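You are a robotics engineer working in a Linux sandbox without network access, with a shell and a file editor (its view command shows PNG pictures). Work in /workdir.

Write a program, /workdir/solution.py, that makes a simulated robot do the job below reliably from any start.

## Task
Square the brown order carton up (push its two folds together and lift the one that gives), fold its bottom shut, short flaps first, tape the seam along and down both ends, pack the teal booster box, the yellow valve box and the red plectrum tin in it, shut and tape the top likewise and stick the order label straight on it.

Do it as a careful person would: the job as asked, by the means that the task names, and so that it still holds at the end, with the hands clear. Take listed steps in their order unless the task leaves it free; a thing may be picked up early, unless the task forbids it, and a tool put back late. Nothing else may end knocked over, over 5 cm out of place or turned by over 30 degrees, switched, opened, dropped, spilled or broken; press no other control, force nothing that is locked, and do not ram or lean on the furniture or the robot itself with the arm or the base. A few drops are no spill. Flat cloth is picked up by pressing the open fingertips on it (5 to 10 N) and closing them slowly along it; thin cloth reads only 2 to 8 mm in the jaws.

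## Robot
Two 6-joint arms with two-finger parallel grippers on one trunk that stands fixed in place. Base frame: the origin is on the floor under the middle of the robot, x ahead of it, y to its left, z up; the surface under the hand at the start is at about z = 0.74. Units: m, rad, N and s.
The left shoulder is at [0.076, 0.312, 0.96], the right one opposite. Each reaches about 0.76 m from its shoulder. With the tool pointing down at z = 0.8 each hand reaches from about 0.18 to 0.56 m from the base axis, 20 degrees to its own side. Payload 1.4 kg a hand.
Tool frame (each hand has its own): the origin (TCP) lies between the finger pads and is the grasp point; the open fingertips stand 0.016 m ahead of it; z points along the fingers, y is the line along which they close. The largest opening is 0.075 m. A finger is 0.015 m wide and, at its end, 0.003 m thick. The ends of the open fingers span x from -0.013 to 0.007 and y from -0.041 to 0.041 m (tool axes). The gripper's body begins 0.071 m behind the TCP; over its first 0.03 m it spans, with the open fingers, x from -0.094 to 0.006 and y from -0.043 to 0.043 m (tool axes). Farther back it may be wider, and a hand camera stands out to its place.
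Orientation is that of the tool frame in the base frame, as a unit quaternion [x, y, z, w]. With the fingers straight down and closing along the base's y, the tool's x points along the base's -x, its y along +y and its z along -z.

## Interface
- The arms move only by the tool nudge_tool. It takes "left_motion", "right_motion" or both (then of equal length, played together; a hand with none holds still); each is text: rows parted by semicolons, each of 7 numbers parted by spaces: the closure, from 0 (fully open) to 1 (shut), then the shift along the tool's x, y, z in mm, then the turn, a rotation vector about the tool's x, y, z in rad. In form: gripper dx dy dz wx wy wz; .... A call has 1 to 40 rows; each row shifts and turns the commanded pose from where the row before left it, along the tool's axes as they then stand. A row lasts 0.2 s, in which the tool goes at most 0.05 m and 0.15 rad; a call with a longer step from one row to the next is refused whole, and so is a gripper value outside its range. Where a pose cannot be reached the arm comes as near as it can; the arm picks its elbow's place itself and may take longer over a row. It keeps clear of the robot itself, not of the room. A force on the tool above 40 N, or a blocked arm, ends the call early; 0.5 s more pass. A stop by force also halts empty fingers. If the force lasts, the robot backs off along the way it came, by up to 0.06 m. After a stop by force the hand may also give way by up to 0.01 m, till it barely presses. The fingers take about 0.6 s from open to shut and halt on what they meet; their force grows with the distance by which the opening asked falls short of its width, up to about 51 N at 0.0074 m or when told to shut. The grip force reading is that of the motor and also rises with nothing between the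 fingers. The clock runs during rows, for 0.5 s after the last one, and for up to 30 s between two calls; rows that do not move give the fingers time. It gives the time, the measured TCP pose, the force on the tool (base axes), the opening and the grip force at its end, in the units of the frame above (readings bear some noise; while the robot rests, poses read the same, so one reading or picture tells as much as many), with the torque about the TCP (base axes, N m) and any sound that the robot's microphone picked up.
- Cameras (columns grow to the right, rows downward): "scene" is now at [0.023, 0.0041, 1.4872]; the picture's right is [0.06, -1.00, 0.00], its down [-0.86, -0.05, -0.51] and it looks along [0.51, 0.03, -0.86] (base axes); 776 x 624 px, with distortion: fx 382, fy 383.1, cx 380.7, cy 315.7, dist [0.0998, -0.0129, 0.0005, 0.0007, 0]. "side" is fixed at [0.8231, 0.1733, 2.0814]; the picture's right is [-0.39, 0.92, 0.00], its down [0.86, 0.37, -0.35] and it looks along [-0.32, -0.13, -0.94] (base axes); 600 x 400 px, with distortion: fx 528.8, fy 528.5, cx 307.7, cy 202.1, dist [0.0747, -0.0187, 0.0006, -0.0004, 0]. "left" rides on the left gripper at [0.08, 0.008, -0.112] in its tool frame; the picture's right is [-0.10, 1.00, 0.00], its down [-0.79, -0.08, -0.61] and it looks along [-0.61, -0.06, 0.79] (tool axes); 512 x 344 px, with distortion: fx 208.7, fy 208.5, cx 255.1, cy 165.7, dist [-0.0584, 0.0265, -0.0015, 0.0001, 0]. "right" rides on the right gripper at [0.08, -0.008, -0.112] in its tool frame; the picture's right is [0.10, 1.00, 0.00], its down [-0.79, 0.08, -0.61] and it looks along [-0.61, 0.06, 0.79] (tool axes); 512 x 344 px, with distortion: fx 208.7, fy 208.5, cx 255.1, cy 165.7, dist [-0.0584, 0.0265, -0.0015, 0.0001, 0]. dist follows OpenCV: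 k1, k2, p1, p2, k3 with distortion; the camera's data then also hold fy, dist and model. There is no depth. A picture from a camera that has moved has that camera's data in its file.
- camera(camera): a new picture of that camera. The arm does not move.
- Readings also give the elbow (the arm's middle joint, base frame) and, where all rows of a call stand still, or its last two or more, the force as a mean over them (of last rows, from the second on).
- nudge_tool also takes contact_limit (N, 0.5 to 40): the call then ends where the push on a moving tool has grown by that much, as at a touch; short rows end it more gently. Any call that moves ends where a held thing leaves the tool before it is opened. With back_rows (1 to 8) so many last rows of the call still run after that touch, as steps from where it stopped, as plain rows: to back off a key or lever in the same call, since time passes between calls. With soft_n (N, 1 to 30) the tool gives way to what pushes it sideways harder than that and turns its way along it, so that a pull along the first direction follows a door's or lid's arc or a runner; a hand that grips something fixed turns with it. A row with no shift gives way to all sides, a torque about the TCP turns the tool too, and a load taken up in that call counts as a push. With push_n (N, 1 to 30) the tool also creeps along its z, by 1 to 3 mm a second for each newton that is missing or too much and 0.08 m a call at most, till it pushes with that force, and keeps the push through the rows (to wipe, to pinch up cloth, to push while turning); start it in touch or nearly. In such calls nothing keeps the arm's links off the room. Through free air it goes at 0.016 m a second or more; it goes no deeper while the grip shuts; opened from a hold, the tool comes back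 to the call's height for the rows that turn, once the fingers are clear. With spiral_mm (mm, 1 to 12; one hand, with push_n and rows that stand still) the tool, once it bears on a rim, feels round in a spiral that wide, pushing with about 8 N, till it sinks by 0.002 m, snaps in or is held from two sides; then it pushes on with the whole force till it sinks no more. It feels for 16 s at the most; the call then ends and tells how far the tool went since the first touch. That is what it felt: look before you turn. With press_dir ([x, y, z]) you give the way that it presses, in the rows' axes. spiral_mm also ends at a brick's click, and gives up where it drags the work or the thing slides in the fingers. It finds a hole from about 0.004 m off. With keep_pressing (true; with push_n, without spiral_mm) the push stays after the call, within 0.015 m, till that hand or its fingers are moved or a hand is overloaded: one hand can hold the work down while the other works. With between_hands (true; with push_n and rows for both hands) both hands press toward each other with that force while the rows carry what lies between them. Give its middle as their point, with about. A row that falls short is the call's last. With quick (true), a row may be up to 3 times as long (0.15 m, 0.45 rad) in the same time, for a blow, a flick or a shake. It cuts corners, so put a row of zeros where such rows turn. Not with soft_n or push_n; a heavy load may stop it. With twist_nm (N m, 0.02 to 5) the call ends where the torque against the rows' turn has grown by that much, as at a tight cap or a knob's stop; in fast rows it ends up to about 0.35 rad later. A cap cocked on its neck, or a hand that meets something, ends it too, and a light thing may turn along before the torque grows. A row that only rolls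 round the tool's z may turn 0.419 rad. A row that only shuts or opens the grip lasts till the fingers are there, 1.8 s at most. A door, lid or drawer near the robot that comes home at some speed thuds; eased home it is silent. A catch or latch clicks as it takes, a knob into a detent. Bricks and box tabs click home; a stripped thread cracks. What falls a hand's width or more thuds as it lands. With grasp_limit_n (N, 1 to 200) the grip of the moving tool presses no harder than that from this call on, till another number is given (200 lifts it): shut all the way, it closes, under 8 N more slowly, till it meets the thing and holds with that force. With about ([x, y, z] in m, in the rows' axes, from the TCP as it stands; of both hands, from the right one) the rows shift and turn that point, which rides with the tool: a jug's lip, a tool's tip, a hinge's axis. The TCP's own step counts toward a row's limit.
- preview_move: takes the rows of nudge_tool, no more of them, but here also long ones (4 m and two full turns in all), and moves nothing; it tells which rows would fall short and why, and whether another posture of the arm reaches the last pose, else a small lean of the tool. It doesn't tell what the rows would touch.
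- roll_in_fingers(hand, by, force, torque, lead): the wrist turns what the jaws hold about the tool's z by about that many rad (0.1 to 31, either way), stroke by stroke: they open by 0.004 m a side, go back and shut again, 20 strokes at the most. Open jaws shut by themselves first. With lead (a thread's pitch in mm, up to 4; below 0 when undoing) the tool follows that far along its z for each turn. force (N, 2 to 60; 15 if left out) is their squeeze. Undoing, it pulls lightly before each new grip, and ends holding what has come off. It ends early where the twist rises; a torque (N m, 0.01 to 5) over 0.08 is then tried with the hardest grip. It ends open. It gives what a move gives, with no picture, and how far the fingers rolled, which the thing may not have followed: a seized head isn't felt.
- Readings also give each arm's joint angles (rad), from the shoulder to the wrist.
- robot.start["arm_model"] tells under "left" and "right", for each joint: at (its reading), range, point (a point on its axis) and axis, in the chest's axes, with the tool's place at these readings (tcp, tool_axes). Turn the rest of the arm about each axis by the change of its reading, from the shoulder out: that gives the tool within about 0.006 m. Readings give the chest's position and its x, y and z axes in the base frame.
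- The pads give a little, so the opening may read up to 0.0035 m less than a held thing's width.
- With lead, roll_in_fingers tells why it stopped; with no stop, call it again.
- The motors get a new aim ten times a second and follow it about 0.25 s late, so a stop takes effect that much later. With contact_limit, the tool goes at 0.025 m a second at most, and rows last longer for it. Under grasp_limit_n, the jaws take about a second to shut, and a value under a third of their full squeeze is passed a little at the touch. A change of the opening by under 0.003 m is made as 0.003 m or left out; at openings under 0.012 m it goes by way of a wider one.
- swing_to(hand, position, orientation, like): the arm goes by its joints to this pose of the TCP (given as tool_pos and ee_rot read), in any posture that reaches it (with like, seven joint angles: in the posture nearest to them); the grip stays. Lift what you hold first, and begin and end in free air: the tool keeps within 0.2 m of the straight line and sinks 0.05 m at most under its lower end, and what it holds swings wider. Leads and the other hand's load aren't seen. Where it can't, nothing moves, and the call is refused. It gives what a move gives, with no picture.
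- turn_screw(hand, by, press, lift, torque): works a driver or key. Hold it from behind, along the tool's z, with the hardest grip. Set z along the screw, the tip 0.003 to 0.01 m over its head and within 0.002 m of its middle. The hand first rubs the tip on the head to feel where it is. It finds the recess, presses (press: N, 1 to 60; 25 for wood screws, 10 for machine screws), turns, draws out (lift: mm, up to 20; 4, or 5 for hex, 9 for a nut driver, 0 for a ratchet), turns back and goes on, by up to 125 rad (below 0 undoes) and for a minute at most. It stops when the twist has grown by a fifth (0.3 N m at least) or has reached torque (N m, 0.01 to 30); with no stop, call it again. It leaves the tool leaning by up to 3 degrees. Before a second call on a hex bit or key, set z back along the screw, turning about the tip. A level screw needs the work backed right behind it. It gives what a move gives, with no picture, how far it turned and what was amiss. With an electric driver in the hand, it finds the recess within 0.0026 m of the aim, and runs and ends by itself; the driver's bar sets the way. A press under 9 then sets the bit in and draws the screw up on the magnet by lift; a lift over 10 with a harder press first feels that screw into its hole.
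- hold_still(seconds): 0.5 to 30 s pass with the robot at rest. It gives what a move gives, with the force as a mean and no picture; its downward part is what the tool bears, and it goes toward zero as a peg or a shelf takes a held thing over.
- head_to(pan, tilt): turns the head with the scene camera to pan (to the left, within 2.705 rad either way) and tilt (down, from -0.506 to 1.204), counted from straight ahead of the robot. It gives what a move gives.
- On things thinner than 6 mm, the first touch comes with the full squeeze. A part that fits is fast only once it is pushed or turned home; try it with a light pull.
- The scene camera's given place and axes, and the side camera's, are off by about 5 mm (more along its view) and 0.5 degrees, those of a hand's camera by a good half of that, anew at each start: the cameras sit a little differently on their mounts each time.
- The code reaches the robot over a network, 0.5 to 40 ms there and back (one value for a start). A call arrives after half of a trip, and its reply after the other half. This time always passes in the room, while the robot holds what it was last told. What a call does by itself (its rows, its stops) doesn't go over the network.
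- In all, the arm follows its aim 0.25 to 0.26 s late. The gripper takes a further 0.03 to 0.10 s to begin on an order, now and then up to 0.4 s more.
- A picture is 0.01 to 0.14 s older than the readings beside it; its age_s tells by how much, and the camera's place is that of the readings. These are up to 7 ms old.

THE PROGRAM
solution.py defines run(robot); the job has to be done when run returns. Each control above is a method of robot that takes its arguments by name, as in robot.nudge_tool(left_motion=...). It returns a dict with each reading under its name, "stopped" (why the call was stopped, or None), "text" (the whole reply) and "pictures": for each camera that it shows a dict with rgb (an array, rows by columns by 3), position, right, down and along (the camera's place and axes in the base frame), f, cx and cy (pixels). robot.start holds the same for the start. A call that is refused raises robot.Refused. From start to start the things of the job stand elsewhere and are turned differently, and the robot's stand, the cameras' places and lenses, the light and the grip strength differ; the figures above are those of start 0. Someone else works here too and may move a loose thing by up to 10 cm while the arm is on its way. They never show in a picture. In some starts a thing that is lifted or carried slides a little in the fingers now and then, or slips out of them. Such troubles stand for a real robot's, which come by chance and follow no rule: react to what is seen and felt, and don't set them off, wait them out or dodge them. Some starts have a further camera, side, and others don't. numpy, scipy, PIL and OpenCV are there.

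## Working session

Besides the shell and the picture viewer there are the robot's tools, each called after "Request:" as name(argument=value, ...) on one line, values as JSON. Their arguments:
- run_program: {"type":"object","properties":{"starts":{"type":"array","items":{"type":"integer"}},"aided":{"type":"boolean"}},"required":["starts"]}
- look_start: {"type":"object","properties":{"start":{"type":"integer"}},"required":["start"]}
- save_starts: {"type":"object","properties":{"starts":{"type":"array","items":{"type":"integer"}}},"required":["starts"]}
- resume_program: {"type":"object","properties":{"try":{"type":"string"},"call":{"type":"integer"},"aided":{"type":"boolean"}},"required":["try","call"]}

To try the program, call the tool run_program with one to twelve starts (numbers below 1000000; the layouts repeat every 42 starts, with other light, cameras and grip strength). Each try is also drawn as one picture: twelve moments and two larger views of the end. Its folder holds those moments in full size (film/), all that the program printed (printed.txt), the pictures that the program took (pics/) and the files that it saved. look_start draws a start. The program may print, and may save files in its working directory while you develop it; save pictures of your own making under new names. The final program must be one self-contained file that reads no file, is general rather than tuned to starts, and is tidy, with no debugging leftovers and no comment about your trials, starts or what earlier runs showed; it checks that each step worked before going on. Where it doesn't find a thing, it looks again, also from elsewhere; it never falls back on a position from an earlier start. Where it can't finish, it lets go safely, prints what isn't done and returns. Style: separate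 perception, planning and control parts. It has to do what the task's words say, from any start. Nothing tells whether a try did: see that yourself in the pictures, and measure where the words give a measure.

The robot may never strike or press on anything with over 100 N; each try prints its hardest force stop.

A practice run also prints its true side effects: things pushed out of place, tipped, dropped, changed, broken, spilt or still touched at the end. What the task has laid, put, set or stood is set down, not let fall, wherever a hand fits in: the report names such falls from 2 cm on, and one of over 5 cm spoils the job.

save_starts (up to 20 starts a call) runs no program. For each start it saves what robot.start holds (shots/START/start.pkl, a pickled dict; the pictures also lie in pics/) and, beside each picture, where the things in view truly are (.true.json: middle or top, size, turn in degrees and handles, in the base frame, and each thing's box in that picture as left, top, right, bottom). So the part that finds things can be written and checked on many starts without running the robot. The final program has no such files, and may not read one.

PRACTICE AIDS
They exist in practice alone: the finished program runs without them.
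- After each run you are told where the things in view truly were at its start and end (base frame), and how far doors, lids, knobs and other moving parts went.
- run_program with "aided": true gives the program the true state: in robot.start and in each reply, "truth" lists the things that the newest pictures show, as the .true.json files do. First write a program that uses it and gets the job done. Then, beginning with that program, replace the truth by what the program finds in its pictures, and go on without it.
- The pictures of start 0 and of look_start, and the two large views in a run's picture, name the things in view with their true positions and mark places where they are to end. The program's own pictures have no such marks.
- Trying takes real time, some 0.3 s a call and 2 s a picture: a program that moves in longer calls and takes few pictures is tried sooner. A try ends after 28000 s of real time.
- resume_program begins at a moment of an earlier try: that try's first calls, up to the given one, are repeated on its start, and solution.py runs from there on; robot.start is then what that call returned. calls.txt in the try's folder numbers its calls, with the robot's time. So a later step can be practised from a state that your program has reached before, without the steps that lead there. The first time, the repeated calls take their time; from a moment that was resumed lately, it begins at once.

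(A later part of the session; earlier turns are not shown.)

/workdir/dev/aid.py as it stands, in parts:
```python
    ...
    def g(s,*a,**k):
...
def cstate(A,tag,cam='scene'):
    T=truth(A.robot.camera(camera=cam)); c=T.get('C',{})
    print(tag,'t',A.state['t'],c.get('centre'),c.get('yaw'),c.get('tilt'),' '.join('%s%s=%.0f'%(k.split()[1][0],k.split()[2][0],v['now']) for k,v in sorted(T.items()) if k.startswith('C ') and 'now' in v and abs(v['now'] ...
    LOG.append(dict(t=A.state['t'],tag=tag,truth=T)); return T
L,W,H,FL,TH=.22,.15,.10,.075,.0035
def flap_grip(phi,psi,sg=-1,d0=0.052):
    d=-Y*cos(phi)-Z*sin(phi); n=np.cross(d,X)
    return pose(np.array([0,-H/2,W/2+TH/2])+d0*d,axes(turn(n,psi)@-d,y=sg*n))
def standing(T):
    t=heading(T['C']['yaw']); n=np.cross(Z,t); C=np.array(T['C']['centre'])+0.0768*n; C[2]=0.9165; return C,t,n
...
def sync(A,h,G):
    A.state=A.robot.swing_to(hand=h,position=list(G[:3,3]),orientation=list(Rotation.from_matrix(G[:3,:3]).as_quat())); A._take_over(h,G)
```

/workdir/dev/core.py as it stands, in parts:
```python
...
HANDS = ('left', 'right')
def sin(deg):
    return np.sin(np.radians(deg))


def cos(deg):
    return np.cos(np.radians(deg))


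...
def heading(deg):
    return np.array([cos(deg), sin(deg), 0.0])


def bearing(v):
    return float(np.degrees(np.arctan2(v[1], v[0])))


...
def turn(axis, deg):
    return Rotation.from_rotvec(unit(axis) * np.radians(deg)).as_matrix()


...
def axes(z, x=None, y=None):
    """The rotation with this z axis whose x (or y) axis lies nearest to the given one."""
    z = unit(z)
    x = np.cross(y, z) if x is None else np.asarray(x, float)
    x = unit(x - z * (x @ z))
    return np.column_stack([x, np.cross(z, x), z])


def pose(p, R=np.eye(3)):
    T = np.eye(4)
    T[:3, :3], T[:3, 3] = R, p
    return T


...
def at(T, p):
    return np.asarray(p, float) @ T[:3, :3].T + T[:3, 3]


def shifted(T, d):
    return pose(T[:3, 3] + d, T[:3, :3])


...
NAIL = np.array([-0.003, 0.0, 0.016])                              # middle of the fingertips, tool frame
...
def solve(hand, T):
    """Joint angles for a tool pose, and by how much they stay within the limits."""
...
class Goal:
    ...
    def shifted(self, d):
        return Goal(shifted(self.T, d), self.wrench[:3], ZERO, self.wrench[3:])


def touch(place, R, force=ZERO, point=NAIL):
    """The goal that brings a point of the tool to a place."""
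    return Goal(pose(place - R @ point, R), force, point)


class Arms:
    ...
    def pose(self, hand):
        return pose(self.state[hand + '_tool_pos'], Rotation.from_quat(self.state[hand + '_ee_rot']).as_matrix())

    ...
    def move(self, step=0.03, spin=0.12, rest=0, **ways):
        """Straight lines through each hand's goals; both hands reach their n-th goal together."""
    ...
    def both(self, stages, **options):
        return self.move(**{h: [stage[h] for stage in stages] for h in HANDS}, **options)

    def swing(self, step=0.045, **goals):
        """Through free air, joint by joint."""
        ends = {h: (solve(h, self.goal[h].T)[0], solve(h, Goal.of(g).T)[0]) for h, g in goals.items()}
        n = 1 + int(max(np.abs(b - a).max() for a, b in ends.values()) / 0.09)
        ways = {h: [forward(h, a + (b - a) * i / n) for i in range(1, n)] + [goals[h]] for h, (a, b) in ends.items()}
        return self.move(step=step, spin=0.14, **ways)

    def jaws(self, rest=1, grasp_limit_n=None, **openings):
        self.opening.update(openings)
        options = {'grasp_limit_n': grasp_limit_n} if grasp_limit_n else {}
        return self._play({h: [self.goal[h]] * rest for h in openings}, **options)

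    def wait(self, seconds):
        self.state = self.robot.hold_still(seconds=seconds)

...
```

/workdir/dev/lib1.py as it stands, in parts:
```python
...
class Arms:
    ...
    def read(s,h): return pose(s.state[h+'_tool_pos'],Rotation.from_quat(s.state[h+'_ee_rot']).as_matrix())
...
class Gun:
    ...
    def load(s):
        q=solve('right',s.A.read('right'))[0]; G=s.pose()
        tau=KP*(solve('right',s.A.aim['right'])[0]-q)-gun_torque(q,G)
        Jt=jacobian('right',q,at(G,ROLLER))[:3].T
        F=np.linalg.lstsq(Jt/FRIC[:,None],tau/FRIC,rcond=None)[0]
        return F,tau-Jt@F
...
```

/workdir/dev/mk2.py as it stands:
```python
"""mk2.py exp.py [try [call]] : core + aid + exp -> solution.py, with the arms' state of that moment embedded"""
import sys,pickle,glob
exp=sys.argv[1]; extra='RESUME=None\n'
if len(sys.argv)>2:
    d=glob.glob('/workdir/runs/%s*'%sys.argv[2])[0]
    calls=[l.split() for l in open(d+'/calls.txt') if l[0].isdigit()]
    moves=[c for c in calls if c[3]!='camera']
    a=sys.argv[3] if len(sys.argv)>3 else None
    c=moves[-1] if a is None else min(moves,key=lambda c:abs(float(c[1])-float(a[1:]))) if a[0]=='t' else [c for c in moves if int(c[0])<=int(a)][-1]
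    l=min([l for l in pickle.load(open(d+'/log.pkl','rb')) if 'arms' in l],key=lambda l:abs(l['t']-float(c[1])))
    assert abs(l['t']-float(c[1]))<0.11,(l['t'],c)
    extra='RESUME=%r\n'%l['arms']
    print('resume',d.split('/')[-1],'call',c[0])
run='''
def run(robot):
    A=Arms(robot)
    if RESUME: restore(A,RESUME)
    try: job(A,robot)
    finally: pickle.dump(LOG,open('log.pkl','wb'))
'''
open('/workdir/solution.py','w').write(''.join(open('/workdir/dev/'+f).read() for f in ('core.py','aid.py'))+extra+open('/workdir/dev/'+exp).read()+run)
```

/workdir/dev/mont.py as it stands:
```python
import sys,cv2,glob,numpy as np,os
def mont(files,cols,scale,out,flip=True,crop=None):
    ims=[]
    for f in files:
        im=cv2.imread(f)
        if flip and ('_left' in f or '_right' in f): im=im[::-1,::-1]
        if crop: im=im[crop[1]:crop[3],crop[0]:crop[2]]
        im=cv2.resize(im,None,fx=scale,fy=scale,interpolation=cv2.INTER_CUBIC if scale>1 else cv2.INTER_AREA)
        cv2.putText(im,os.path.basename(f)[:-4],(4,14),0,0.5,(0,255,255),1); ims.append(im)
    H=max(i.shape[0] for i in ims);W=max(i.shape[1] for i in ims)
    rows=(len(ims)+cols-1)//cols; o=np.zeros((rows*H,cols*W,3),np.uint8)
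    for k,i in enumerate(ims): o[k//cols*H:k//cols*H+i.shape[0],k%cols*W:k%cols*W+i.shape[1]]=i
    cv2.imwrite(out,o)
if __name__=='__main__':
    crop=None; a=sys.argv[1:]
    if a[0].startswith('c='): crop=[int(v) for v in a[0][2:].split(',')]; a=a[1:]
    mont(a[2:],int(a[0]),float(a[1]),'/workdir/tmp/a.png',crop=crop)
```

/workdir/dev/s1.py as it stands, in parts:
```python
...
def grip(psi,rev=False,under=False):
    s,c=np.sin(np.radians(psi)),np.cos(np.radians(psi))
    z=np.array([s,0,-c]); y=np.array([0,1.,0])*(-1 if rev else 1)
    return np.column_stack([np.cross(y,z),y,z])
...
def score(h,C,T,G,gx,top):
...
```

```bash
cd /workdir; cat > tmp/s5.py <<'E'
import sys; sys.path.insert(0,'/workdir/dev')
from s1 import *
xs=np.arange(.32,.53,.03); ys=np.arange(.15,-.2,-.04)
X,Y=np.meshgrid(xs,ys,indexing='ij'); C=np.stack([X,Y,0*X],-1)
np.set_printoptions(linewidth=200)
for psi in (20,30,40):
  for az in (135,150,165,180):
    T=np.array([np.cos(np.radians(az)),np.sin(np.radians(az)),0])
    a,b=score('right',C,T,grip(psi,True),.03,.847),score('right',C,T,grip(psi,True),.03,.918)
    print('psi',psi,'az',az,'ys',ys.round(2))
    for i in range(len(xs)-1,-1,-1): print('%.2f'%xs[i],' '.join('%3d'%(100*v) if v>-.05 else '  .' for v in a[i]),'|',' '.join('%3d'%(100*v) if v>-.05 else '  .' for v in b[i]))
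E
python3 tmp/s5.py
```

```text
psi 20 az 135 ys [ 0.15  0.11  0.07  0.03 -0.01 -0.05 -0.09 -0.13 -0.17]
0.53   .  20  23  23  23  24  24  25  25 |   .   0  23  23  23  24  24  25  25
0.50   .  22  22  22  22  23  23  23  24 |   .   4  22  22  22  23  23  23  24
0.47  -3  21  21  21  21  21  22  22  22 |   .   7  21  21  21  21  22  22  22
0.44  -2  20  20  20  20  20  20  20  21 |   .   9  20  20  20  20  20  20  21
0.41  -2  19  19  19  19  19  19  19  19 |   .   9  19  19  19  19  19  19  19
0.38  -4  18  18  17  17  17  17  17  17 |   .   8  18  17  17  17  17  17  17
0.35   .  17  16  16  16  16  15  15  14 |   .   5  16  16  16  16  15  15  14
0.32   .  15  15  15  15  14  14  13  13 |   .   1  15  15  15  14  14  13  13
psi 20 az 150 ys [ 0.15  0.11  0.07  0.03 -0.01 -0.05 -0.09 -0.13 -0.17]
0.53  26  26  26  26  27  27  27  26  16 |  26  26  26  26  27  27  27  26  25
0.50  25  25  25  26  26  26  26  26  12 |  25  25  25  26  26  26  26  26  25
0.47  24  24  24  25  25  25  25  24   9 |  24  24  24  25  25  25  25  25  25
0.44  21  21  21  21  21  21  21  21   8 |  23  23  23  23  23  23  23  24  24
0.41  21  21  21  21  21  21  21  21  11 |  22  22  22  22  22  22  22  21  21
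0.38  21  21  21  21  20  20  20  19  15 |  21  21  21  21  20  20  20  19  18
0.35  20  20  20  19  19  18  18  17  15 |  20  20  20  19  19  18  18  17  15
0.32  19  19  19  18  17  17  16  14  10 |  19  19  19  18  17  17  16  14  13
psi 20 az 165 ys [ 0.15  0.11  0.07  0.03 -0.01 -0.05 -0.09 -0.13 -0.17]
0.53  28  28  27  26  25  23   9   .   . |  28  28  27  26  25  24  23  21  17
0.50  28  28  27  27  26  19   2   .   . |  28  28  27  27  26  24  23  19  15
0.47  27  28  28  27  26  16  -1   .   . |  27  28  28  27  26  25  23  17  15
0.44  22  22  22  22  22  16  -2   .   . |  27  27  27  27  27  25  24  18  16
0.41  21  21  21  21  21  17   0   .   . |  26  26  26  26  25  25  24  19  17
0.38  21  21  21  21  21  19   5   .   . |  25  25  25  24  24  23  22  20   6
0.35  21  21  21  21  21  21  12   1   . |  24  24  23  23  22  21  19  14  -2
0.32  21  21  21  21  20  19  17   8   . |  23  22  22  21  20  19  17  12   0
psi 20 az 180 ys [ 0.15  0.11  0.07  0.03 -0.01 -0.05 -0.09 -0.13 -0.17]
0.53  25  24  23  22  10  -4   .   .   4 |  15  24  23  22  20  19  17  16  13
0.50  25  24  23  16   1   .   .   .   . |  25  24  23  22  21  19  17  16  12
0.47  26  25  24  13   .   .   .   .   . |  26  25  24  23  21  17  16  11  -2
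0.44  26  25  24  10   .   .   .   .   . |  26  25  24  23  20  16  15   .   .
0.41  21  21  21   9   .   .   .   .   . |  27  26  25  24  20  16  11   .   .
0.38  21  21  21  10   .   .   .   .   . |  27  27  26  25  21  17  17   2   .
0.35  21  21  21  14  -3   .   .   .   . |  27  27  26  25  24  19  11   .   .
0.32  21  21  21  18   4   .   .   .   . |  26  26  25  24  23  20   3   .   .
psi 30 az 135 ys [ 0.15  0.11  0.07  0.03 -0.01 -0.05 -0.09 -0.13 -0.17]
0.53   .   .  17  21  21  21  22  22  23 |   .   .   1  21  21  21  22  22  23
0.50   .   .  20  20  20  20  21  21  22 |   .   .   3  20  20  20  21  21  22
0.47   .   .  19  19  19  19  19  20  20 |   .   .   4  19  19  19  19  20  20
0.44   .  -4  18  18  18  18  18  18  19 |   .   .   3  18  18  18  18  18  19
0.41   .   .  17  17  17  17  17  17  17 |   .   .   1  17  17  17  17  17  17
0.38   .   .  16  16  16  16  16  15  15 |   .   .  -3  16  16  16  16  15  15
0.35   .   .  12  15  15  15  14  14  14 |   .   .   .  15  15  15  14  14  14
0.32   .   .   3  14  14  14  14  13  13 |   .   .   .  10  14  14  14  13  13
psi 30 az 150 ys [ 0.15  0.11  0.07  0.03 -0.01 -0.05 -0.09 -0.13 -0.17]
0.53  24  24  24  24  25  25  25  26  27 |   5  24  24  24  25  25  25  26  27
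0.50  23  23  23  23  24  24  24  25  25 |  18  23  23  23  24  24  24  25  25
0.47  22  22  22  22  22  23  23  23  23 |  20  22  22  22  22  23  23  23  23
0.44  21  21  21  21  21  21  21  21  21 |  19  21  21  21  21  21  21  21  21
0.41  20  20  20  20  20  20  19  19  19 |  17  20  20  20  20  20  19  19  19
0.38  19  19  19  19  18  18  18  17  16 |  15  19  19  19  18  18  18  17  16
0.35  18  18  18  17  17  17  16  15  14 |  12  18  18  17  17  17  16  15  14
0.32  17  17  17  16  16  15  15  14  10 |   4  17  17  16  16  15  15  14  13
psi 30 az 165 ys [ 0.15  0.11  0.07  0.03 -0.01 -0.05 -0.09 -0.13 -0.17]
0.53  27  27  28  28  28  27  20   7   . |   9  27  28  28  28  27  26  25  23
0.50  26  27  27  27  27  27  17   2   . |  23  27  27  27  27  27  26  25  23
0.47  26  26  26  26  26  26  16   1   . |  26  26  26  26  26  26  26  25  23
0.44  25  25  25  25  25  24  17   3   . |  25  25  25  25  25  24  24  24  23
0.41  24  24  23  23  23  23  19   8   0 |  24  24  23  23  23  23  22  21  12
0.38  23  23  22  22  21  21  20  13   . |  23  23  22  22  21  21  20  18   2
0.35  22  21  21  20  20  19  17  12   . |  22  21  21  20  20  19  17  15  -1
0.32  21  20  20  19  18  17  15   7   . |  21  20  20  19  18  17  15  14   2
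psi 30 az 180 ys [ 0.15  0.11  0.07  0.03 -0.01 -0.05 -0.09 -0.13 -0.17]
0.53  27  27  26  25  16   4   .   .  -2 |   3  18  26  25  24  23  21  20  19
0.50  27  27  26  25  12  -2   .   .   . |  18  27  26  25  24  23  22  20  19
0.47  28  27  27  22   8   .   .   .   . |  28  27  27  26  25  23  22  13   6
0.44  28  28  27  21   7   .   .   .   . |  28  28  27  26  25  24  22   5   .
0.41  27  27  27  22   9  -4   .   .   . |  27  27  27  27  26  24  23  11   .
0.38  26  26  26  24  12   0  -4   .   . |  26  26  26  25  25  23  15   3   .
0.35  25  25  24  24  17   9  -1   .   . |  25  25  24  24  22  21   6   .   .
0.32  24  24  23  22  20  14   .   .   . |  24  24  23  22  20  18   1   .   .
psi 40 az 135 ys [ 0.15  0.11  0.07  0.03 -0.01 -0.05 -0.09 -0.13 -0.17]
0.53   .   .   .  10  19  20  20  20  21 |   .   .   .   7  16  20  20  20  21
0.50   .   .   .  13  19  19  19  19  20 |   .   .   .   7  15  19  19  19  20
0.47   .   .   .  15  18  18  18  18  19 |   .   .   .   4  14  18  18  18  19
0.44   .   .   .  14  17  17  17  17  17 |   .   .   .   .  14  17  17  17  17
0.41   .   .   .  10  16  16  16  16  16 |   .   .   .   .  11  16  16  16  16
0.38   .   .   .   3  16  16  16  16  16 |   .   .   .   .   7  16  16  16  16
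0.35   .   .   .   .  15  15  15  15  15 |   .   .   .   .   0  15  15  15  15
0.32   .   .   .   .  11  15  15  15  15 |   .   .   .   .   .  11  15  15  15
psi 40 az 150 ys [ 0.15  0.11  0.07  0.03 -0.01 -0.05 -0.09 -0.13 -0.17]
0.53   6  22  22  22  23  23  23  24  24 |   .  -1  17  22  23  23  23  24  24
0.50   6  21  21  21  22  22  22  22  23 |   .  11  21  21  22  22  22  22  23
0.47   4  20  20  20  20  21  21  21  21 |  -3  17  20  20  20  21  21  21  21
0.44   3  19  19  19  19  19  19  19  19 |   1  14  19  19  19  19  19  19  19
0.41   1  19  18  18  18  18  18  18  17 |  -3  12  18  18  18  18  18  18  17
0.38  -1  18  18  17  17  17  17  16  16 |   .   9  18  17  17  17  17  16  16
0.35   .  17  17  17  16  16  16  16  15 |   .   3  17  17  16  16  16  16  15
0.32   .  13  16  16  16  16  15  15  15 |   .   .  11  16  16  16  15  15  15
psi 40 az 165 ys [ 0.15  0.11  0.07  0.03 -0.01 -0.05 -0.09 -0.13 -0.17]
0.53  16  25  26  26  26  27  27  20  10 |   .   6  23  26  26  27  27  27  26
0.50  24  25  25  25  25  25  26  19   8 |   1  20  25  25  25  25  26  26  26
0.47  24  24  24  24  24  24  24  19   9 |  13  24  24  24  24  24  24  24  24
0.44  23  23  23  23  22  22  22  22  10 |  23  23  23  23  22  22  22  22  20
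0.41  22  22  21  21  21  21  20  16  -1 |  22  22  21  21  21  21  20  19  11
0.38  21  21  20  20  20  19  18  13  -4 |  21  21  20  20  20  19  18  17   4
0.35  20  20  19  19  18  17  17  13  -4 |  20  20  19  19  18  17  17  16   3
0.32  19  19  18  18  17  16  16  10  -2 |  19  19  18  18  17  16  16  15   6
psi 40 az 180 ys [ 0.15  0.11  0.07  0.03 -0.01 -0.05 -0.09 -0.13 -0.17]
0.53  16  28  28  27  26  15   4   0   0 |   .   4  19  27  27  26  25  24  23
0.50  28  28  28  28  23  12   1  -2   . |   2  19  28  28  27  26  25  24  20
0.47  27  27  27  27  22  10   0  -3   . |  16  27  27  27  27  26  25  24   6
0.44  26  26  26  26  22  12   2   .   . |  26  26  26  26  26  26  26  24   7
0.41  25  25  25  25  24  15   8  -2   . |  25  25  25  25  24  24  21  14   .
0.38  24  24  24  23  22  18   0   .   . |  24  24  24  23  22  21  12  -2   .
0.35  23  23  22  21  20  13   .   .   . |  23  23  22  21  20  19   6   .   .
0.32  22  22  21  20  19  13  -4   .   . |  22  22  21  20  19  17   5   .   .
```

View /workdir/tmp/a.png

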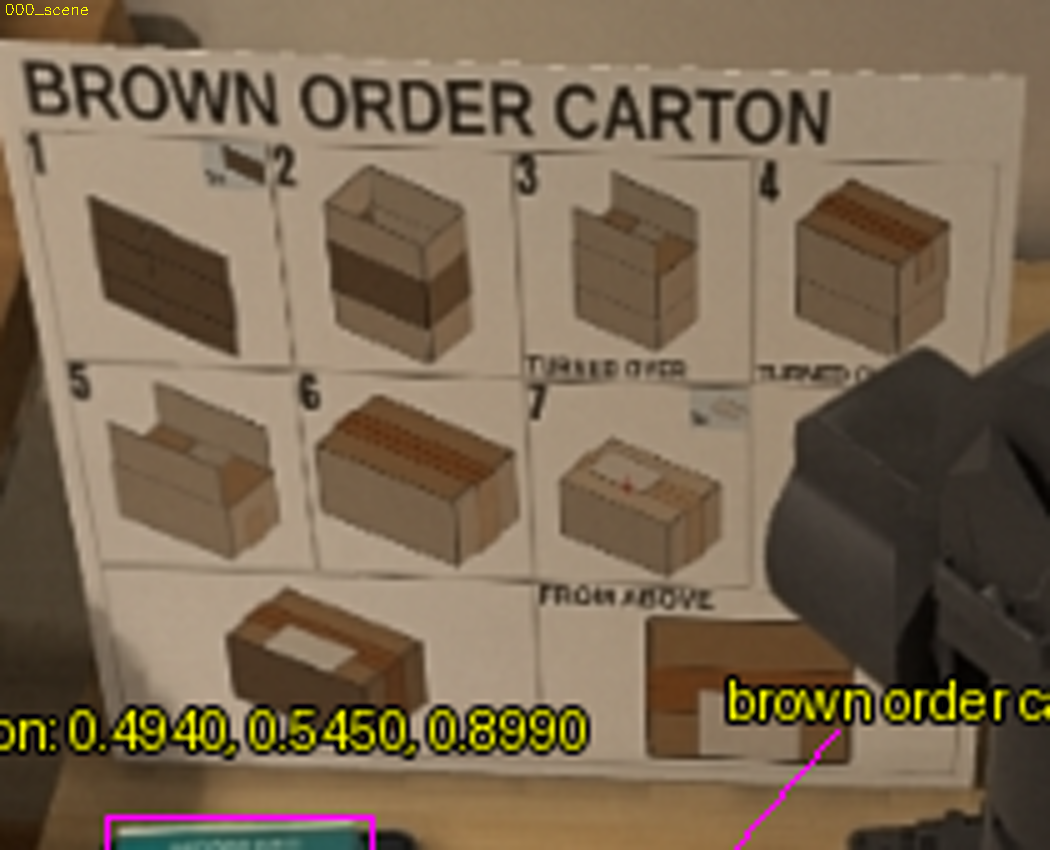

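```bash
cd /workdir; cat > dev/e19.py <<'E'
def job(A,robot):
    state=lambda tag: cstate(A,tag)
    for h in HANDS: sync(A,h,A.pose(h))
    T=state('start'); C,t,n=standing(T); print(C)
    def press(phi,p,d=0.055,off=0,F=3):
        out={}
        for h,e in (('left',-1),('right',1)):
            along=cos(phi)*Z-sin(phi)*e*t; o=sin(phi)*Z+cos(phi)*e*t
            R=axes(-cos(p)*e*t-sin(p)*Z,x=e*t)
            out[h]=touch(C+e*0.11*t+d*along+(TH+off)*o,R,-F*o*(off==0))
        return out
    A.opening.update(left=.04,right=.04)
    P=press(0,50,off=0.03)
    A.swing(**{h:g.shifted(0.06*Z) for h,g in P.items()}); A.move(**P); state('ready')
    A.both([press(*a) for a in ((0,50),(25,55))],step=0.008); state('25')
    A.both([press(*a) for a in ((50,58),(75,60))],step=0.01); state('75')
    A.both([press(100,62,d=0.05,F=5)],step=0.01); state('100')
    A.both([press(125,68,d=0.045,F=6)],step=0.01); state('125')
    A.both([press(140,72,d=0.045,F=6)],step=0.01); state('140'); robot.camera(camera='left')
    A.wait(8)
    A.both([press(90,65,d=0.045,off=0.005),press(90,60,off=0.04)],step=0.015); state('free')
    A.move(**{h:A.goal[h].shifted(0.06*Z+0.08*e*t) for h,e in (('left',-1),('right',1))}); state('away')
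E
python3 dev/mk2.py e19.py
```

```text
(no output)
```

Request:
resume_program(try="033_start8", call=51, aided=true)

```text
start 8: the program ran to its end; ended at 94 s after 22 calls; force stops 0; side effects: none; picture: runs/035_start8/film.png
truly, at the start (base frame, m): brown order carton middle [0.465, 0.09, 0.742], turned -90.0 degrees; teal booster box middle [0.403, 0.35, 0.765], turned -90.0 degrees; brown order carton inside top [0.42, 0.09, 0.818], turned -90.0 degrees; yellow valve box middle [0.486, 0.35, 0.764], turned -90.0 degrees; red plectrum tin middle [0.568, 0.35, 0.755], turned -90.0 degrees; order label middle [0.669, -0.15, 0.815], turned -90.0 degrees; brown order carton back bottom flap middle [0.376, -0.06, 0.751], turned to 0.0 degrees (shut 90.0, open 0.0); brown order carton front bottom flap middle [0.376, 0.09, 0.742], turned to 0.0 degrees (shut 90.0, open 0.0); brown order carton left bottom flap middle [0.38, 0.125, 0.748], turned to 0.0 degrees (shut 90.0, open 0.0); brown order carton back wall middle [0.465, -0.06, 0.751], turned to 178.0 degrees (shut 90.0, open 0.0); order tray middle [0.485, 0.35, 0.746], turned -90.0 degrees; brown order carton left wall middle [0.465, 0.125, 0.748], turned to 2.0 degrees (shut 90.0, open 0.0); brown order carton back top flap middle [0.554, -0.06, 0.751], turned to 0.0 degrees (shut 90.0, open 0.0); brown order carton left top flap middle [0.55, 0.125, 0.748], turned to 0.0 degrees (shut 90.0, open 0.0); brown order carton front top flap middle [0.554, 0.09, 0.742], turned to 0.0 degrees (shut 90.0, open 0.0); red tape gun middle [0.496, -0.3, 0.769], turned 0.0 degrees
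truly, at the end (base frame, m): brown order carton middle [0.331, 0.002, 0.866], turned -90.0 degrees; teal booster box middle [0.403, 0.35, 0.765], turned -90.0 degrees; brown order carton inside top [0.407, 0.002, 0.911], turned -90.0 degrees; yellow valve box middle [0.486, 0.35, 0.764], turned -90.0 degrees; red plectrum tin middle [0.568, 0.35, 0.755], turned -90.0 degrees; order label middle [0.669, -0.15, 0.815], turned -90.0 degrees; brown order carton left bottom flap middle [0.406, 0.073, 0.911], turned to 93.2 degrees (shut 90.0, open 0.0); brown order carton right bottom flap middle [0.409, -0.075, 0.907], turned to 99.3 degrees (shut 90.0, open 0.0); brown order carton right wall middle [0.408, -0.112, 0.866], turned to 88.0 degrees (shut 90.0, open 0.0); brown order carton left wall middle [0.407, 0.111, 0.866], turned to 88.0 degrees (shut 90.0, open 0.0); brown order carton front bottom flap middle [0.331, 0.002, 0.955], turned to 1.0 degrees (shut 90.0, open 0.0); brown order carton back bottom flap middle [0.488, -0.002, 0.955], turned to -5.1 degrees (shut 90.0, open 0.0); brown order carton back wall middle [0.484, -0.002, 0.866], turned to 92.0 degrees (shut 90.0, open 0.0); brown order carton right top flap middle [0.408, -0.112, 0.782], turned to -0.0 degrees (shut 90.0, open 0.0); brown order carton left top flap middle [0.407, 0.111, 0.782], turned to 1.1 degrees (shut 90.0, open 0.0); brown order carton back top flap middle [0.484, -0.002, 0.778], turned to 0.5 degrees (shut 90.0, open 0.0)
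truly, parts that move: brown order carton back bottom flap turns from 90 (shut) to 0 (open) degrees: 0 at the start, -18.5 to 1.5 on the way, -5.1 at the end; brown order carton front bottom flap turns from 90 (shut) to 0 (open) degrees: 0 at the start, 0 to 1.1 on the way, 1 at the end; brown order carton left bottom flap turns from 90 (shut) to 0 (open) degrees: 0 at the start, 0 to 154.9 on the way, 93.2 at the end; brown order carton back wall turns from 90 (shut) to 0 (open) degrees: 178 at the start, 87.8 to 178 on the way, 92 at the end; brown order carton left wall turns from 90 (shut) to 0 (open) degrees: 2 at the start, 2 to 92.2 on the way, 88 at the end; brown order carton back top flap turns from 90 (shut) to 0 (open) degrees: 0 at the start, -0.2 to 0.5 on the way, 0.5 at the end; brown order carton left top flap turns from 90 (shut) to 0 (open) degrees: 0 at the start, 0 to 1.2 on the way, 1.1 at the end; brown order carton front top flap turns from 90 (shut) to 0 (open) degrees: 0 at the start, 0 to 1.2 on the way, 0.7 at the end
start t 70.5 [0.333, 0.003, 0.866] -91.0 90 bb=-5 lw=89 miss [0 0 0] [0 0 0]
[0.41  0.002 0.916]
ready t 75.2 [0.33, 0.003, 0.866] -93.0 90 bb=-5 lw=88 miss [-3  0 -3] [-2 -2 -4]
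25 t 77.6 [0.331, 0.002, 0.866] -89.0 90 bb=-5 lb=20 lw=88 rb=18 miss [0 4 0] [ 0 -5 -1]
75 t 79.4 [0.332, 0.002, 0.866] -89.0 90 bb=-5 lb=63 lw=88 rb=64 miss [2 3 4] [-2 -8  3]
100 t 80.6 [0.332, 0.002, 0.866] -89.0 90 bb=-5 lb=97 lw=88 rb=108 miss [ 3 -3 -1] [-1 -4 -1]
125 t 81.5 [0.332, 0.002, 0.866] -89.0 90 bb=-5 lb=129 lw=88 rb=143 miss [-1  5 -2] [-6 -4 -7]
140 t 82.5 [0.332, 0.002, 0.866] -89.0 90 bb=-5 lb=148 lw=88 rb=161 miss [ 0  6 -2] [-5 -8 -4]
free t 92.8 [0.331, 0.002, 0.866] -90.0 90 bb=-5 lb=93 lw=88 rb=99 miss [ 0 -2 -2] [-1 -1 -2]
away t 94.2 [0.331, 0.002, 0.866] -90.0 90 bb=-5 lb=93 lw=88 rb=99 miss [ 1 -1 -1] [ 1  0 -1]
```

```bash
cd /workdir
cat > dev/e20.py <<'E'
def job(A,robot):
    state=lambda tag: cstate(A,tag)
    T=state('start'); C,t,n=standing(T)
    B=lambda az,lift=0: pose([C[0],C[1],.866+lift],turn(Z,az)@turn(X,-90))
    a0=bearing(-t); g=flap_grip(-2,45)
    G=B(a0)@g; print(solve('left',G))
    A.opening.update(left=.04)
    A.swing(left=shifted(G,0.07*Z),right=pose([.33,-.33,.98],axes([.5,0,-.86],x=-X)))
    A.move(left=G,step=0.015); state('at')
    A.jaws(left=0,rest=2); state('pinch')
    A.move(left=[B(a,0.003)@g for a in np.linspace(a0,150,8)]+[B(150)@g],step=0.02,spin=0.08); state('turned')
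    A.jaws(left=.04); A.move(left=A.goal['left'].shifted(0.07*Z)); T=state('free')
    C,t,n=standing(T); C[2]=.92
    def press(phi,p,d=0.055,off=0,F=4):
        out={}
        for h,e in (('left',n),('right',-n)):
            along=cos(phi)*Z-sin(phi)*e; o=sin(phi)*Z+cos(phi)*e
            R=axes(-cos(p)*e-sin(p)*Z,x=e)
            out[h]=touch(C+e*0.0768+d*along+(TH/2+.002+off)*o,R,-F*o*(off==0))
        return out
    print(n,[[round(solve(h,g.T)[1],2) for h,g in press(a,p).items()] for a,p in ((0,40),(0,50),(90,45),(90,55))])
    P=press(0,45,off=0.03)
    A.move(left=A.goal['left'].shifted(0.03*Z+0.15*n))
    A.swing(**{h:g.shifted(0.04*Z) for h,g in P.items()}); A.move(**P); state('ready')
    A.both([press(*a) for a in ((0,45),(25,45))],step=0.008); state('25')
    A.both([press(*a,d=.05,F=5) for a in ((50,48),(70,50))],step=0.01); state('70')
    A.both([press(90,50,d=0.042,F=8)],step=0.01); state('90')
    A.both([press(90,50,d=0.042,F=12)],step=0.01); state('90 hard')
    A.wait(9)
    A.both([press(70,50,d=0.045,off=0.005),press(40,50,off=0.04)],step=0.015); state('free')
E
python3 dev/mk2.py e20.py 035
```

```text
resume 035_start8 call 72
```

Request:
resume_program(try="035_start8", call=72, aided=true)

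```text
start 8: the program ran to its end; ended at 132 s after 26 calls; force stops 0; side effects: none; picture: runs/036_start8/film.png
truly, at the start (base frame, m): brown order carton middle [0.465, 0.09, 0.742], turned -90.0 degrees; teal booster box middle [0.403, 0.35, 0.765], turned -90.0 degrees; brown order carton inside top [0.42, 0.09, 0.818], turned -90.0 degrees; yellow valve box middle [0.486, 0.35, 0.764], turned -90.0 degrees; red plectrum tin middle [0.568, 0.35, 0.755], turned -90.0 degrees; order label middle [0.669, -0.15, 0.815], turned -90.0 degrees; brown order carton back bottom flap middle [0.376, -0.06, 0.751], turned to 0.0 degrees (shut 90.0, open 0.0); brown order carton front bottom flap middle [0.376, 0.09, 0.742], turned to 0.0 degrees (shut 90.0, open 0.0); brown order carton left bottom flap middle [0.38, 0.125, 0.748], turned to 0.0 degrees (shut 90.0, open 0.0); brown order carton back wall middle [0.465, -0.06, 0.751], turned to 178.0 degrees (shut 90.0, open 0.0); order tray middle [0.485, 0.35, 0.746], turned -90.0 degrees; brown order carton left wall middle [0.465, 0.125, 0.748], turned to 2.0 degrees (shut 90.0, open 0.0); brown order carton back top flap middle [0.554, -0.06, 0.751], turned to 0.0 degrees (shut 90.0, open 0.0); brown order carton left top flap middle [0.55, 0.125, 0.748], turned to 0.0 degrees (shut 90.0, open 0.0); brown order carton front top flap middle [0.554, 0.09, 0.742], turned to 0.0 degrees (shut 90.0, open 0.0); red tape gun middle [0.496, -0.3, 0.769], turned 0.0 degrees
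truly, at the end (base frame, m): brown order carton middle [0.386, -0.07, 0.866], turned -32.0 degrees; teal booster box middle [0.403, 0.35, 0.765], turned -90.0 degrees; brown order carton inside top [0.426, -0.004, 0.911], turned -32.0 degrees; yellow valve box middle [0.486, 0.35, 0.764], turned -90.0 degrees; red plectrum tin middle [0.568, 0.35, 0.755], turned -90.0 degrees; order label middle [0.669, -0.15, 0.815], turned -90.0 degrees; brown order carton front bottom flap middle [0.387, -0.068, 0.955], turned to 3.4 degrees (shut 90.0, open 0.0); brown order carton back bottom flap middle [0.47, 0.055, 0.955], turned to 4.3 degrees (shut 90.0, open 0.0); brown order carton back wall middle [0.472, 0.058, 0.866], turned to 92.4 degrees (shut 90.0, open 0.0); brown order carton right bottom flap middle [0.492, -0.044, 0.908], turned to 98.4 degrees (shut 90.0, open 0.0); brown order carton left bottom flap middle [0.365, 0.032, 0.911], turned to 92.8 degrees (shut 90.0, open 0.0); brown order carton right wall middle [0.524, -0.065, 0.866], turned to 87.6 degrees (shut 90.0, open 0.0); brown order carton left wall middle [0.334, 0.053, 0.866], turned to 87.6 degrees (shut 90.0, open 0.0); brown order carton back top flap middle [0.471, 0.057, 0.778], turned to 1.4 degrees (shut 90.0, open 0.0); brown order carton right top flap middle [0.524, -0.065, 0.782], turned to -0.0 degrees (shut 90.0, open 0.0); brown order carton front top flap middle [0.386, -0.07, 0.778], turned to -0.4 degrees (shut 90.0, open 0.0)
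truly, parts that move: brown order carton back bottom flap turns from 90 (shut) to 0 (open) degrees: 0 at the start, -5.2 to 15.7 on the way, 4.3 at the end; brown order carton front bottom flap turns from 90 (shut) to 0 (open) degrees: 0 at the start, -0.5 to 15.2 on the way, 3.4 at the end; brown order carton left bottom flap turns from 90 (shut) to 0 (open) degrees: 0 at the start, 0 to 154.9 on the way, 92.8 at the end; brown order carton back wall turns from 90 (shut) to 0 (open) degrees: 178 at the start, 91.4 to 178 on the way, 92.4 at the end; brown order carton left wall turns from 90 (shut) to 0 (open) degrees: 2 at the start, 2 to 88.6 on the way, 87.6 at the end; brown order carton back top flap turns from 90 (shut) to 0 (open) degrees: 0 at the start, -0.2 to 3.2 on the way, 1.4 at the end; brown order carton left top flap turns from 90 (shut) to 0 (open) degrees: 0 at the start, 0 to 1.2 on the way, 1.1 at the end; brown order carton front top flap turns from 90 (shut) to 0 (open) degrees: 0 at the start, -1.6 to 1.2 on the way, -0.4 at the end
start t 94.2 [0.331, 0.002, 0.866] -90.0 90 bb=-5 lb=93 lw=88 rb=99 miss [ 1 -1 -1] [ 1  0 -1]
(array([ 0.675,  0.112,  1.874,  0.577,  1.005, -0.737]), np.float64(0.9586965696956727))
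at t 99.3 [0.331, 0.002, 0.866] -90.0 90 bb=-5 lb=93 lw=88 rb=99 miss [-3  1  0] [ 0 -1  1]
pinch t 100.4 [0.327, 0.001, 0.866] -89.0 88 bb=-5 lb=93 lw=88 rb=99 miss [-1 -1  0] [-1 -1  1]
turned t 104.2 [0.362, -0.064, 0.867] -30.0 89 bb=-5 lb=93 lw=87 rb=99 miss [-1  3  2] [-1 -1  1]
free t 107.0 [0.363, -0.063, 0.866] -30.0 90 bb=-5 lb=93 lw=87 rb=99 miss [ 4 -4 13] [-1 -1  1]
[ 0.5    0.866 -0.   ] [[np.float64(-0.44), np.float64(0.9)], [np.float64(-0.3), np.float64(0.93)], [np.float64(0.12), np.float64(1.04)], [np.float64(0.15), np.float64(1.01)]]
  ! reach left -0.609 [ 0.25   1.016  0.244  2.145  0.822 -1.948]
  ! reach left -0.577 [ 0.25   1.048  0.244  2.113  0.822 -1.948]
ready t 114.7 [0.363, -0.063, 0.866] -30.0 90 bb=-5 lb=93 lw=87 rb=99 miss [ 97 -25 -40] [-5 -1 -3]
  ! reach left -0.533 [ 0.266  1.078  0.244  2.069  0.818 -1.927]
25 t 116.8 [0.355, -0.046, 0.866] -38.0 90 bb=10 fb=8 lb=93 lw=87 rb=99 miss [ 63 -17  -4] [-5 -5 -9]
  ! reach left -0.163 [ 0.383  0.819  0.758  1.699  0.812 -1.765]
70 t 118.4 [0.351, -0.053, 0.866] -33.0 90 bb=12 fb=15 lb=93 lw=87 rb=99 miss [ 34  36 -15] [-26 -34 -21]
90 t 119.3 [0.352, -0.052, 0.866] -33.0 90 bb=15 fb=14 lb=93 lw=87 rb=99 miss [32 38 -9] [-24 -30  -8]
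90 hard t 120.3 [0.352, -0.051, 0.866] -33.0 90 bb=16 fb=13 lb=93 lw=87 rb=99 miss [ 32  38 -10] [-25 -30 -12]
  ! reach left -0.48 [ 0.357  1.02   0.244  2.016  0.884 -1.787]
free t 132.4 [0.386, -0.07, 0.866] -32.0 90 bb=4 fb=3 lb=93 lw=88 rb=98 miss [ 89 -26 -38] [1 1 2]
```

View /workdir/runs/036_start8/film.png

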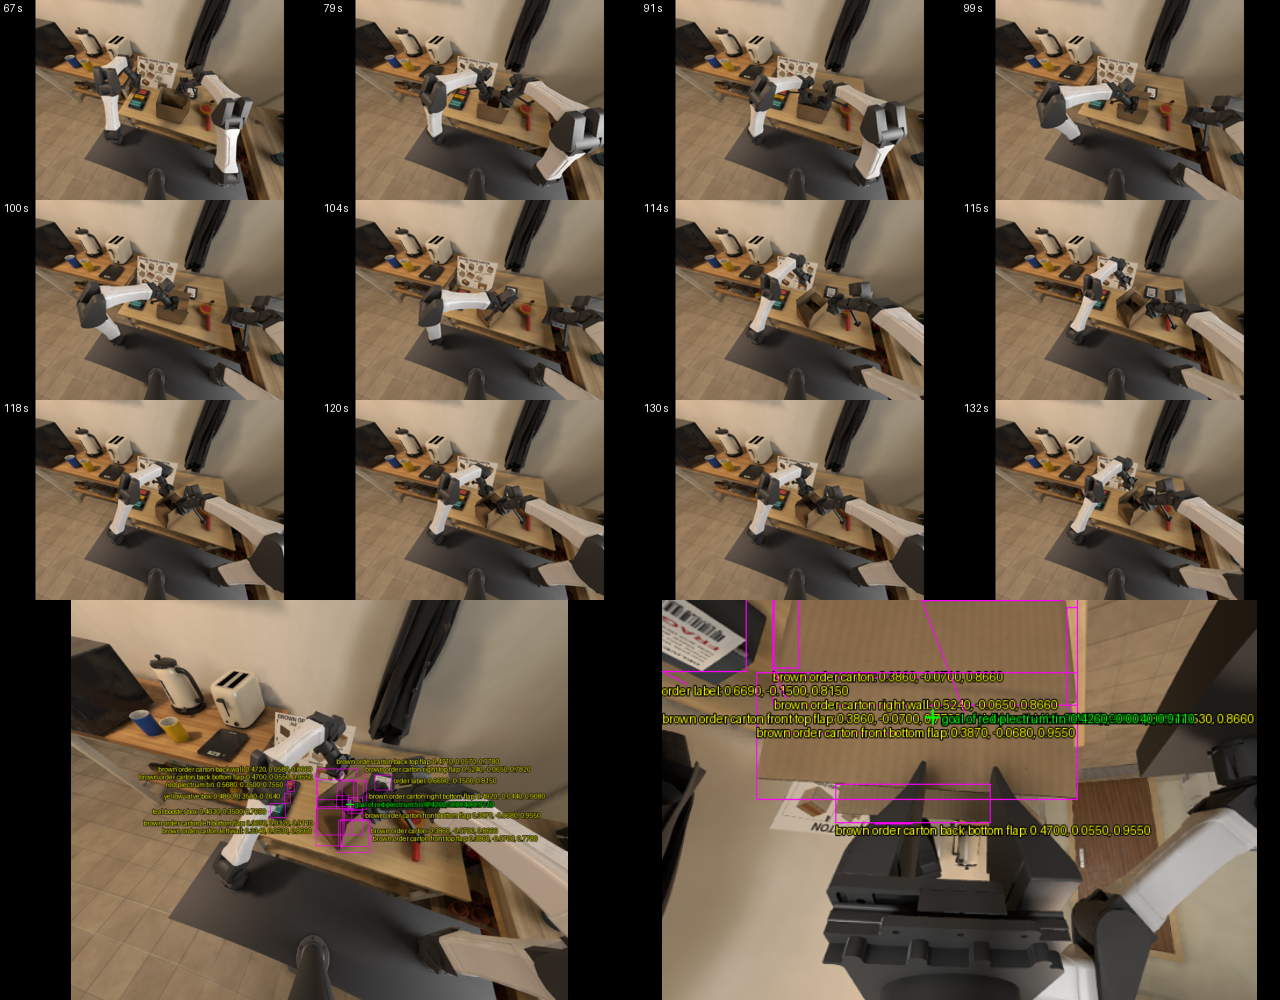

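```bash
cd /workdir; ls runs/036_start8/pics; python3 dev/mont.py c=300,220,520,400 3 2.2 $(ls runs/036_start8/pics/*_scene.png | tail -6)
```

```text
091_scene.json
091_scene.png
095_scene.json
095_scene.png
097_scene.json
097_scene.png
099_scene.json
099_scene.png
102_scene.json
102_scene.png
107_scene.json
107_scene.png
109_scene.json
109_scene.png
111_scene.json
111_scene.png
113_scene.json
113_scene.png
115_scene.json
115_scene.png
119_scene.json
119_scene.png
```

View /workdir/tmp/a.png

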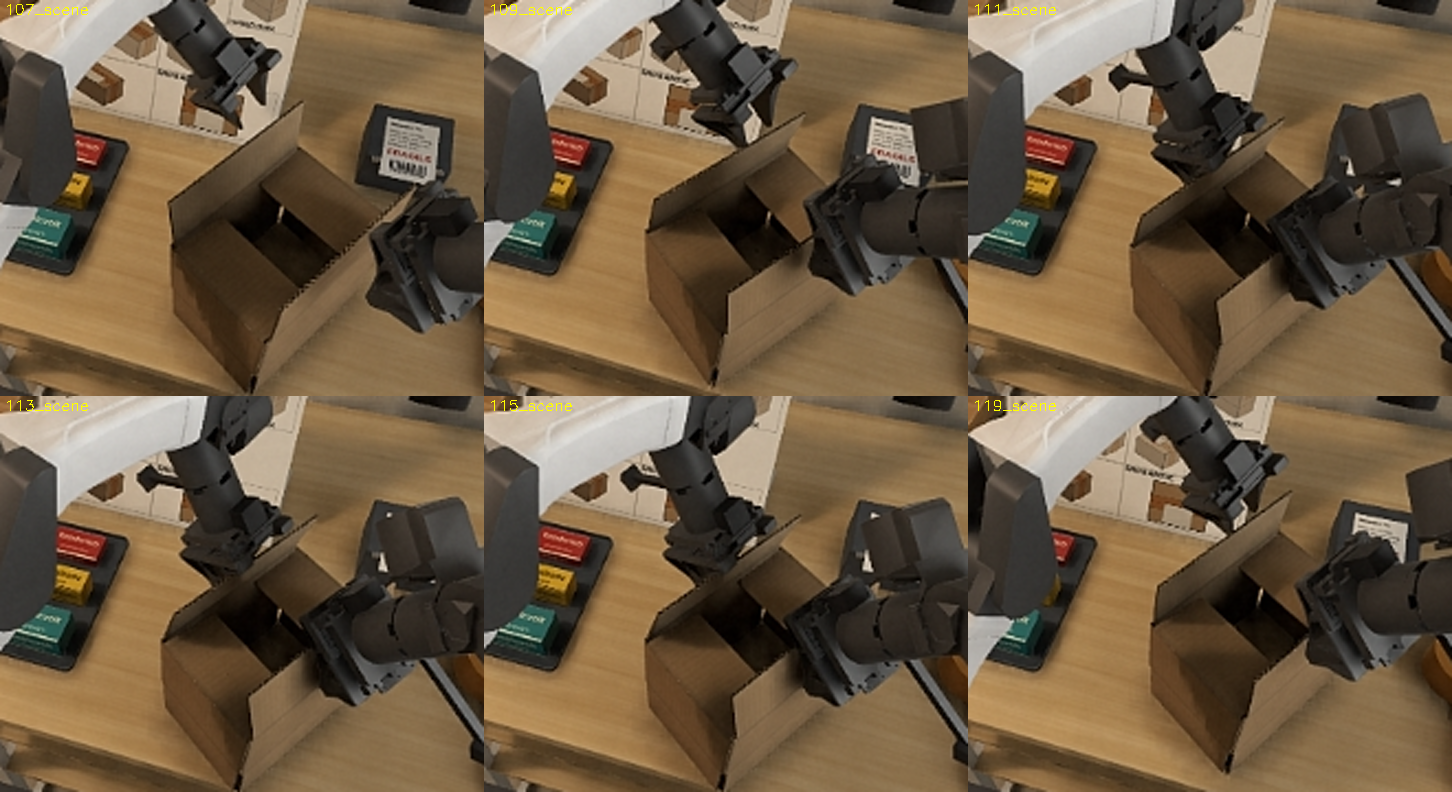

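```bash
cd /workdir; cat > tmp/s6.py <<'E'
exec(open('/workdir/dev/core.py').read()+open('/workdir/dev/aid.py').read())
az=160; n=heading(az-90)
for C in ([.35,-.06,.92],[.41,0,.92],[.48,-.06,.92],[.48,0,.92],[.35,0,.849],[.48,-.06,.849]):
  C=np.array(C); print(C)
  for h,e,azs in (('left',n,(-110,-95,-80,-65,-50,-35,-20)),('right',-n,(70,55,40))):
    for p in (35,45,55):
      row=[]
      for a in azs:
        R=axes(cos(p)*heading(a)-sin(p)*Z,x=-heading(a))
        row.append(min(solve(h,touch(C+e*(.0768+o)+z*Z,R).T)[1] for o,z in ((.035,.09),(0,.055),(-.042,0))))
      print('  ',h,p,np.round(row,2))
E
python3 tmp/s6.py
```

```text
[ 0.35 -0.06  0.92]
   left 35 [0.09 0.58 0.78 0.85 0.81 0.83 0.92]
   left 45 [0.08 0.43 0.7  0.89 0.98 1.   0.96]
   left 55 [0.04 0.29 0.49 0.63 0.71 0.73 0.69]
   right 35 [0.62 0.51 0.46]
   right 45 [0.59 0.69 0.66]
   right 55 [0.47 0.58 0.65]
[0.41 0.   0.92]
   left 35 [-0.38  0.21  0.66  0.84  0.85  0.82  0.86]
   left 45 [-0.31  0.15  0.5   0.75  0.92  0.99  1.  ]
   left 55 [-0.29  0.06  0.32  0.52  0.65  0.71  0.71]
   right 35 [0.81 0.79 0.75]
   right 45 [0.75 0.9  0.96]
   right 55 [0.56 0.67 0.73]
[ 0.48 -0.06  0.92]
   left 35 [-0.48 -0.16  0.34  0.65  0.85  0.94  0.93]
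   left 45 [-0.51 -0.19  0.11  0.35  0.51  0.58  0.57]
   left 55 [-0.54 -0.32 -0.16  0.05  0.17  0.22  0.22]
   right 35 [0.68 0.87 0.88]
   right 45 [0.57 0.8  0.94]
   right 55 [0.4  0.57 0.68]
[0.48 0.   0.92]
   left 35 [-0.54 -0.24  0.36  0.7   0.95  1.07  1.09]
   left 45 [-0.46 -0.24  0.16  0.43  0.62  0.73  0.75]
   left 55 [-0.45 -0.25 -0.02  0.16  0.3   0.38  0.39]
   right 35 [0.78 1.   0.99]
   right 45 [0.69 0.88 0.98]
   right 55 [0.47 0.62 0.7 ]
[0.35  0.    0.849]
   left 35 [0.17 0.59 0.68 0.59 0.51 0.51 0.57]
   left 45 [0.24 0.57 0.86 0.76 0.7  0.69 0.75]
   left 55 [0.27 0.51 0.71 0.87 0.9  0.9  0.94]
   right 35 [0.54 0.45 0.42]
   right 45 [0.7  0.63 0.61]
   right 55 [0.87 0.83 0.81]
[ 0.48  -0.06   0.849]
   left 35 [-0.27  0.2   0.61  0.91  1.14  1.12  1.17]
   left 45 [-0.25  0.08  0.39  0.64  0.81  0.89  0.88]
   left 55 [-0.28 -0.16  0.17  0.35  0.47  0.53  0.52]
   right 35 [0.68 0.85 0.74]
   right 45 [0.85 1.01 0.94]
   right 55 [0.68 0.85 0.96]
```

```bash
cd /workdir; cat > dev/lg2.py <<'E'
import sys,glob,pickle
exec(open('/workdir/dev/core.py').read()+open('/workdir/dev/aid.py').read())
d=glob.glob('/workdir/runs/%s*'%sys.argv[1])[0]; t0,t1=float(sys.argv[2]),float(sys.argv[3]); hs=sys.argv[4:] or HANDS
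for l in pickle.load(open(d+'/log.pkl','rb')):
    if 'arms' in l and t0<=l['t']<=t1:
        a=pickle.loads(l['arms']); s=l['state']
        for h in hs:
            P=pose(s[h+'_tool_pos'],Rotation.from_quat(s[h+'_ee_rot']).as_matrix()); q=solve(h,P)[0]
            print(l['t'],h[0],'tip',at(P,NAIL),'miss',((at(P,NAIL)-at(a['goal'][h][0],NAIL))*1000).round(),'q',q.round(2),'aim-q',((solve(h,a['aim'][h])[0]-q)*1000).round(),'w',s[h+'_width'],'F',s[h+'_wrist_force'])
    elif 'tag' in l and t0<=l['t']<=t1: print('   ',l['tag'])
E
python3 dev/lg2.py 036 99 110 left
cat > dev/e21.py <<'E'
def job(A,robot):
    state=lambda tag: cstate(A,tag)
    T=state('start'); C,t,n=standing(T)
    B=lambda az,lift=0: pose([C[0],C[1],.866+lift],turn(Z,az)@turn(X,-90))
    a0=bearing(-t); g=flap_grip(-2,45)
    G=B(a0)@g
    A.opening.update(left=.04)
    A.swing(left=shifted(G,0.07*Z),right=pose([.33,-.33,.98],axes([.5,0,-.86],x=-X)))
    A.move(left=G,step=0.015)
    A.jaws(left=0,rest=2)
    A.move(left=[B(a,0.003)@g for a in np.linspace(a0,160,8)]+[B(160)@g],step=0.02,spin=0.08); state('turned')
    A.jaws(left=.04); A.move(left=A.goal['left'].shifted(0.06*Z)); T=state('free')
    C,t,n=standing(T); C[2]=.92
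    def press(phi,p,d=0.055,off=0,F=4):
        out={}
        for h,e,a in (('left',n,heading(-75)),('right',-n,n)):
            along=cos(phi)*Z-sin(phi)*e; o=sin(phi)*Z+cos(phi)*e
            R=axes(cos(p)*a-sin(p)*Z,x=-a)
            out[h]=touch(C+e*0.0768+d*along+(TH/2+.003+off)*o,R,-F*o*(off==0))
        return out
    P=press(0,45,off=0.03); A.opening.update(left=0)
    A.move(left=A.goal['left'].shifted(0.15*n))
    A.swing(**{h:g.shifted(0.04*Z) for h,g in P.items()}); A.move(**P); state('ready')
    A.both([press(*a) for a in ((0,45),(25,45))],step=0.008); state('25')
    A.both([press(*a,d=.05,F=5) for a in ((50,48),(70,50))],step=0.01); state('70')
    A.both([press(90,50,d=0.042,F=8)],step=0.01); state('90')
    A.both([press(90,50,d=0.042,F=12)],step=0.01); state('90 hard')
    A.wait(9)
    A.both([press(70,50,d=0.045,off=0.005),press(40,50,off=0.04)],step=0.015); state('free')
E
python3 dev/mk2.py e21.py 035
```

```text
99.3 l tip [ 0.327 -0.011  0.959] miss [-3.  1. -0.] q [ 0.68  0.11  1.87  0.59  1.   -0.73] aim-q [  3.  14.  14. -28. -13.   4.] w 0.04 F [0.7, 0.1, 3.2]
    at
100.4 l tip [ 0.328 -0.012  0.959] miss [-1. -1.  0.] q [ 0.68  0.12  1.87  0.58  1.   -0.73] aim-q [  4.   9.  16. -20.  -9.   5.] w 0.0026 F [-1.3, 1.7, 2.7]
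    pinch
104.2 l tip [ 0.379 -0.069  0.961] miss [-1.  3.  2.] q [0.95 0.3  1.66 0.45 1.89 0.28] aim-q [  8.  27.   1. -18.  22.  28.] w 0.0025 F [-1.1, 5.1, 2.3]
    turned
105.8 l tip [ 0.379 -0.069  0.961] miss [-1.  4.  2.] q [0.95 0.3  1.66 0.44 1.89 0.28] aim-q [  9.  29.  -2. -15.  20.  26.] w 0.0395 F [-0.7, 0.3, 0.1]
107.0 l tip [ 0.384 -0.077  1.041] miss [ 4. -4. 13.] q [0.96 0.3  1.37 0.69 1.9  0.3 ] aim-q [  5.  22. -12.  43.   6.   7.] w 0.0395 F [-3.3, 6.2, -3.3]
    free
108.7 l tip [0.457 0.059 1.059] miss [2. 2. 0.] q [0.57 0.17 1.44 0.75 1.63 0.01] aim-q [ -2. -22.  -9.   9. -19. -15.] w 0.0395 F [0.0, -1.0, -3.3]
resume 035_start8 call 72
```

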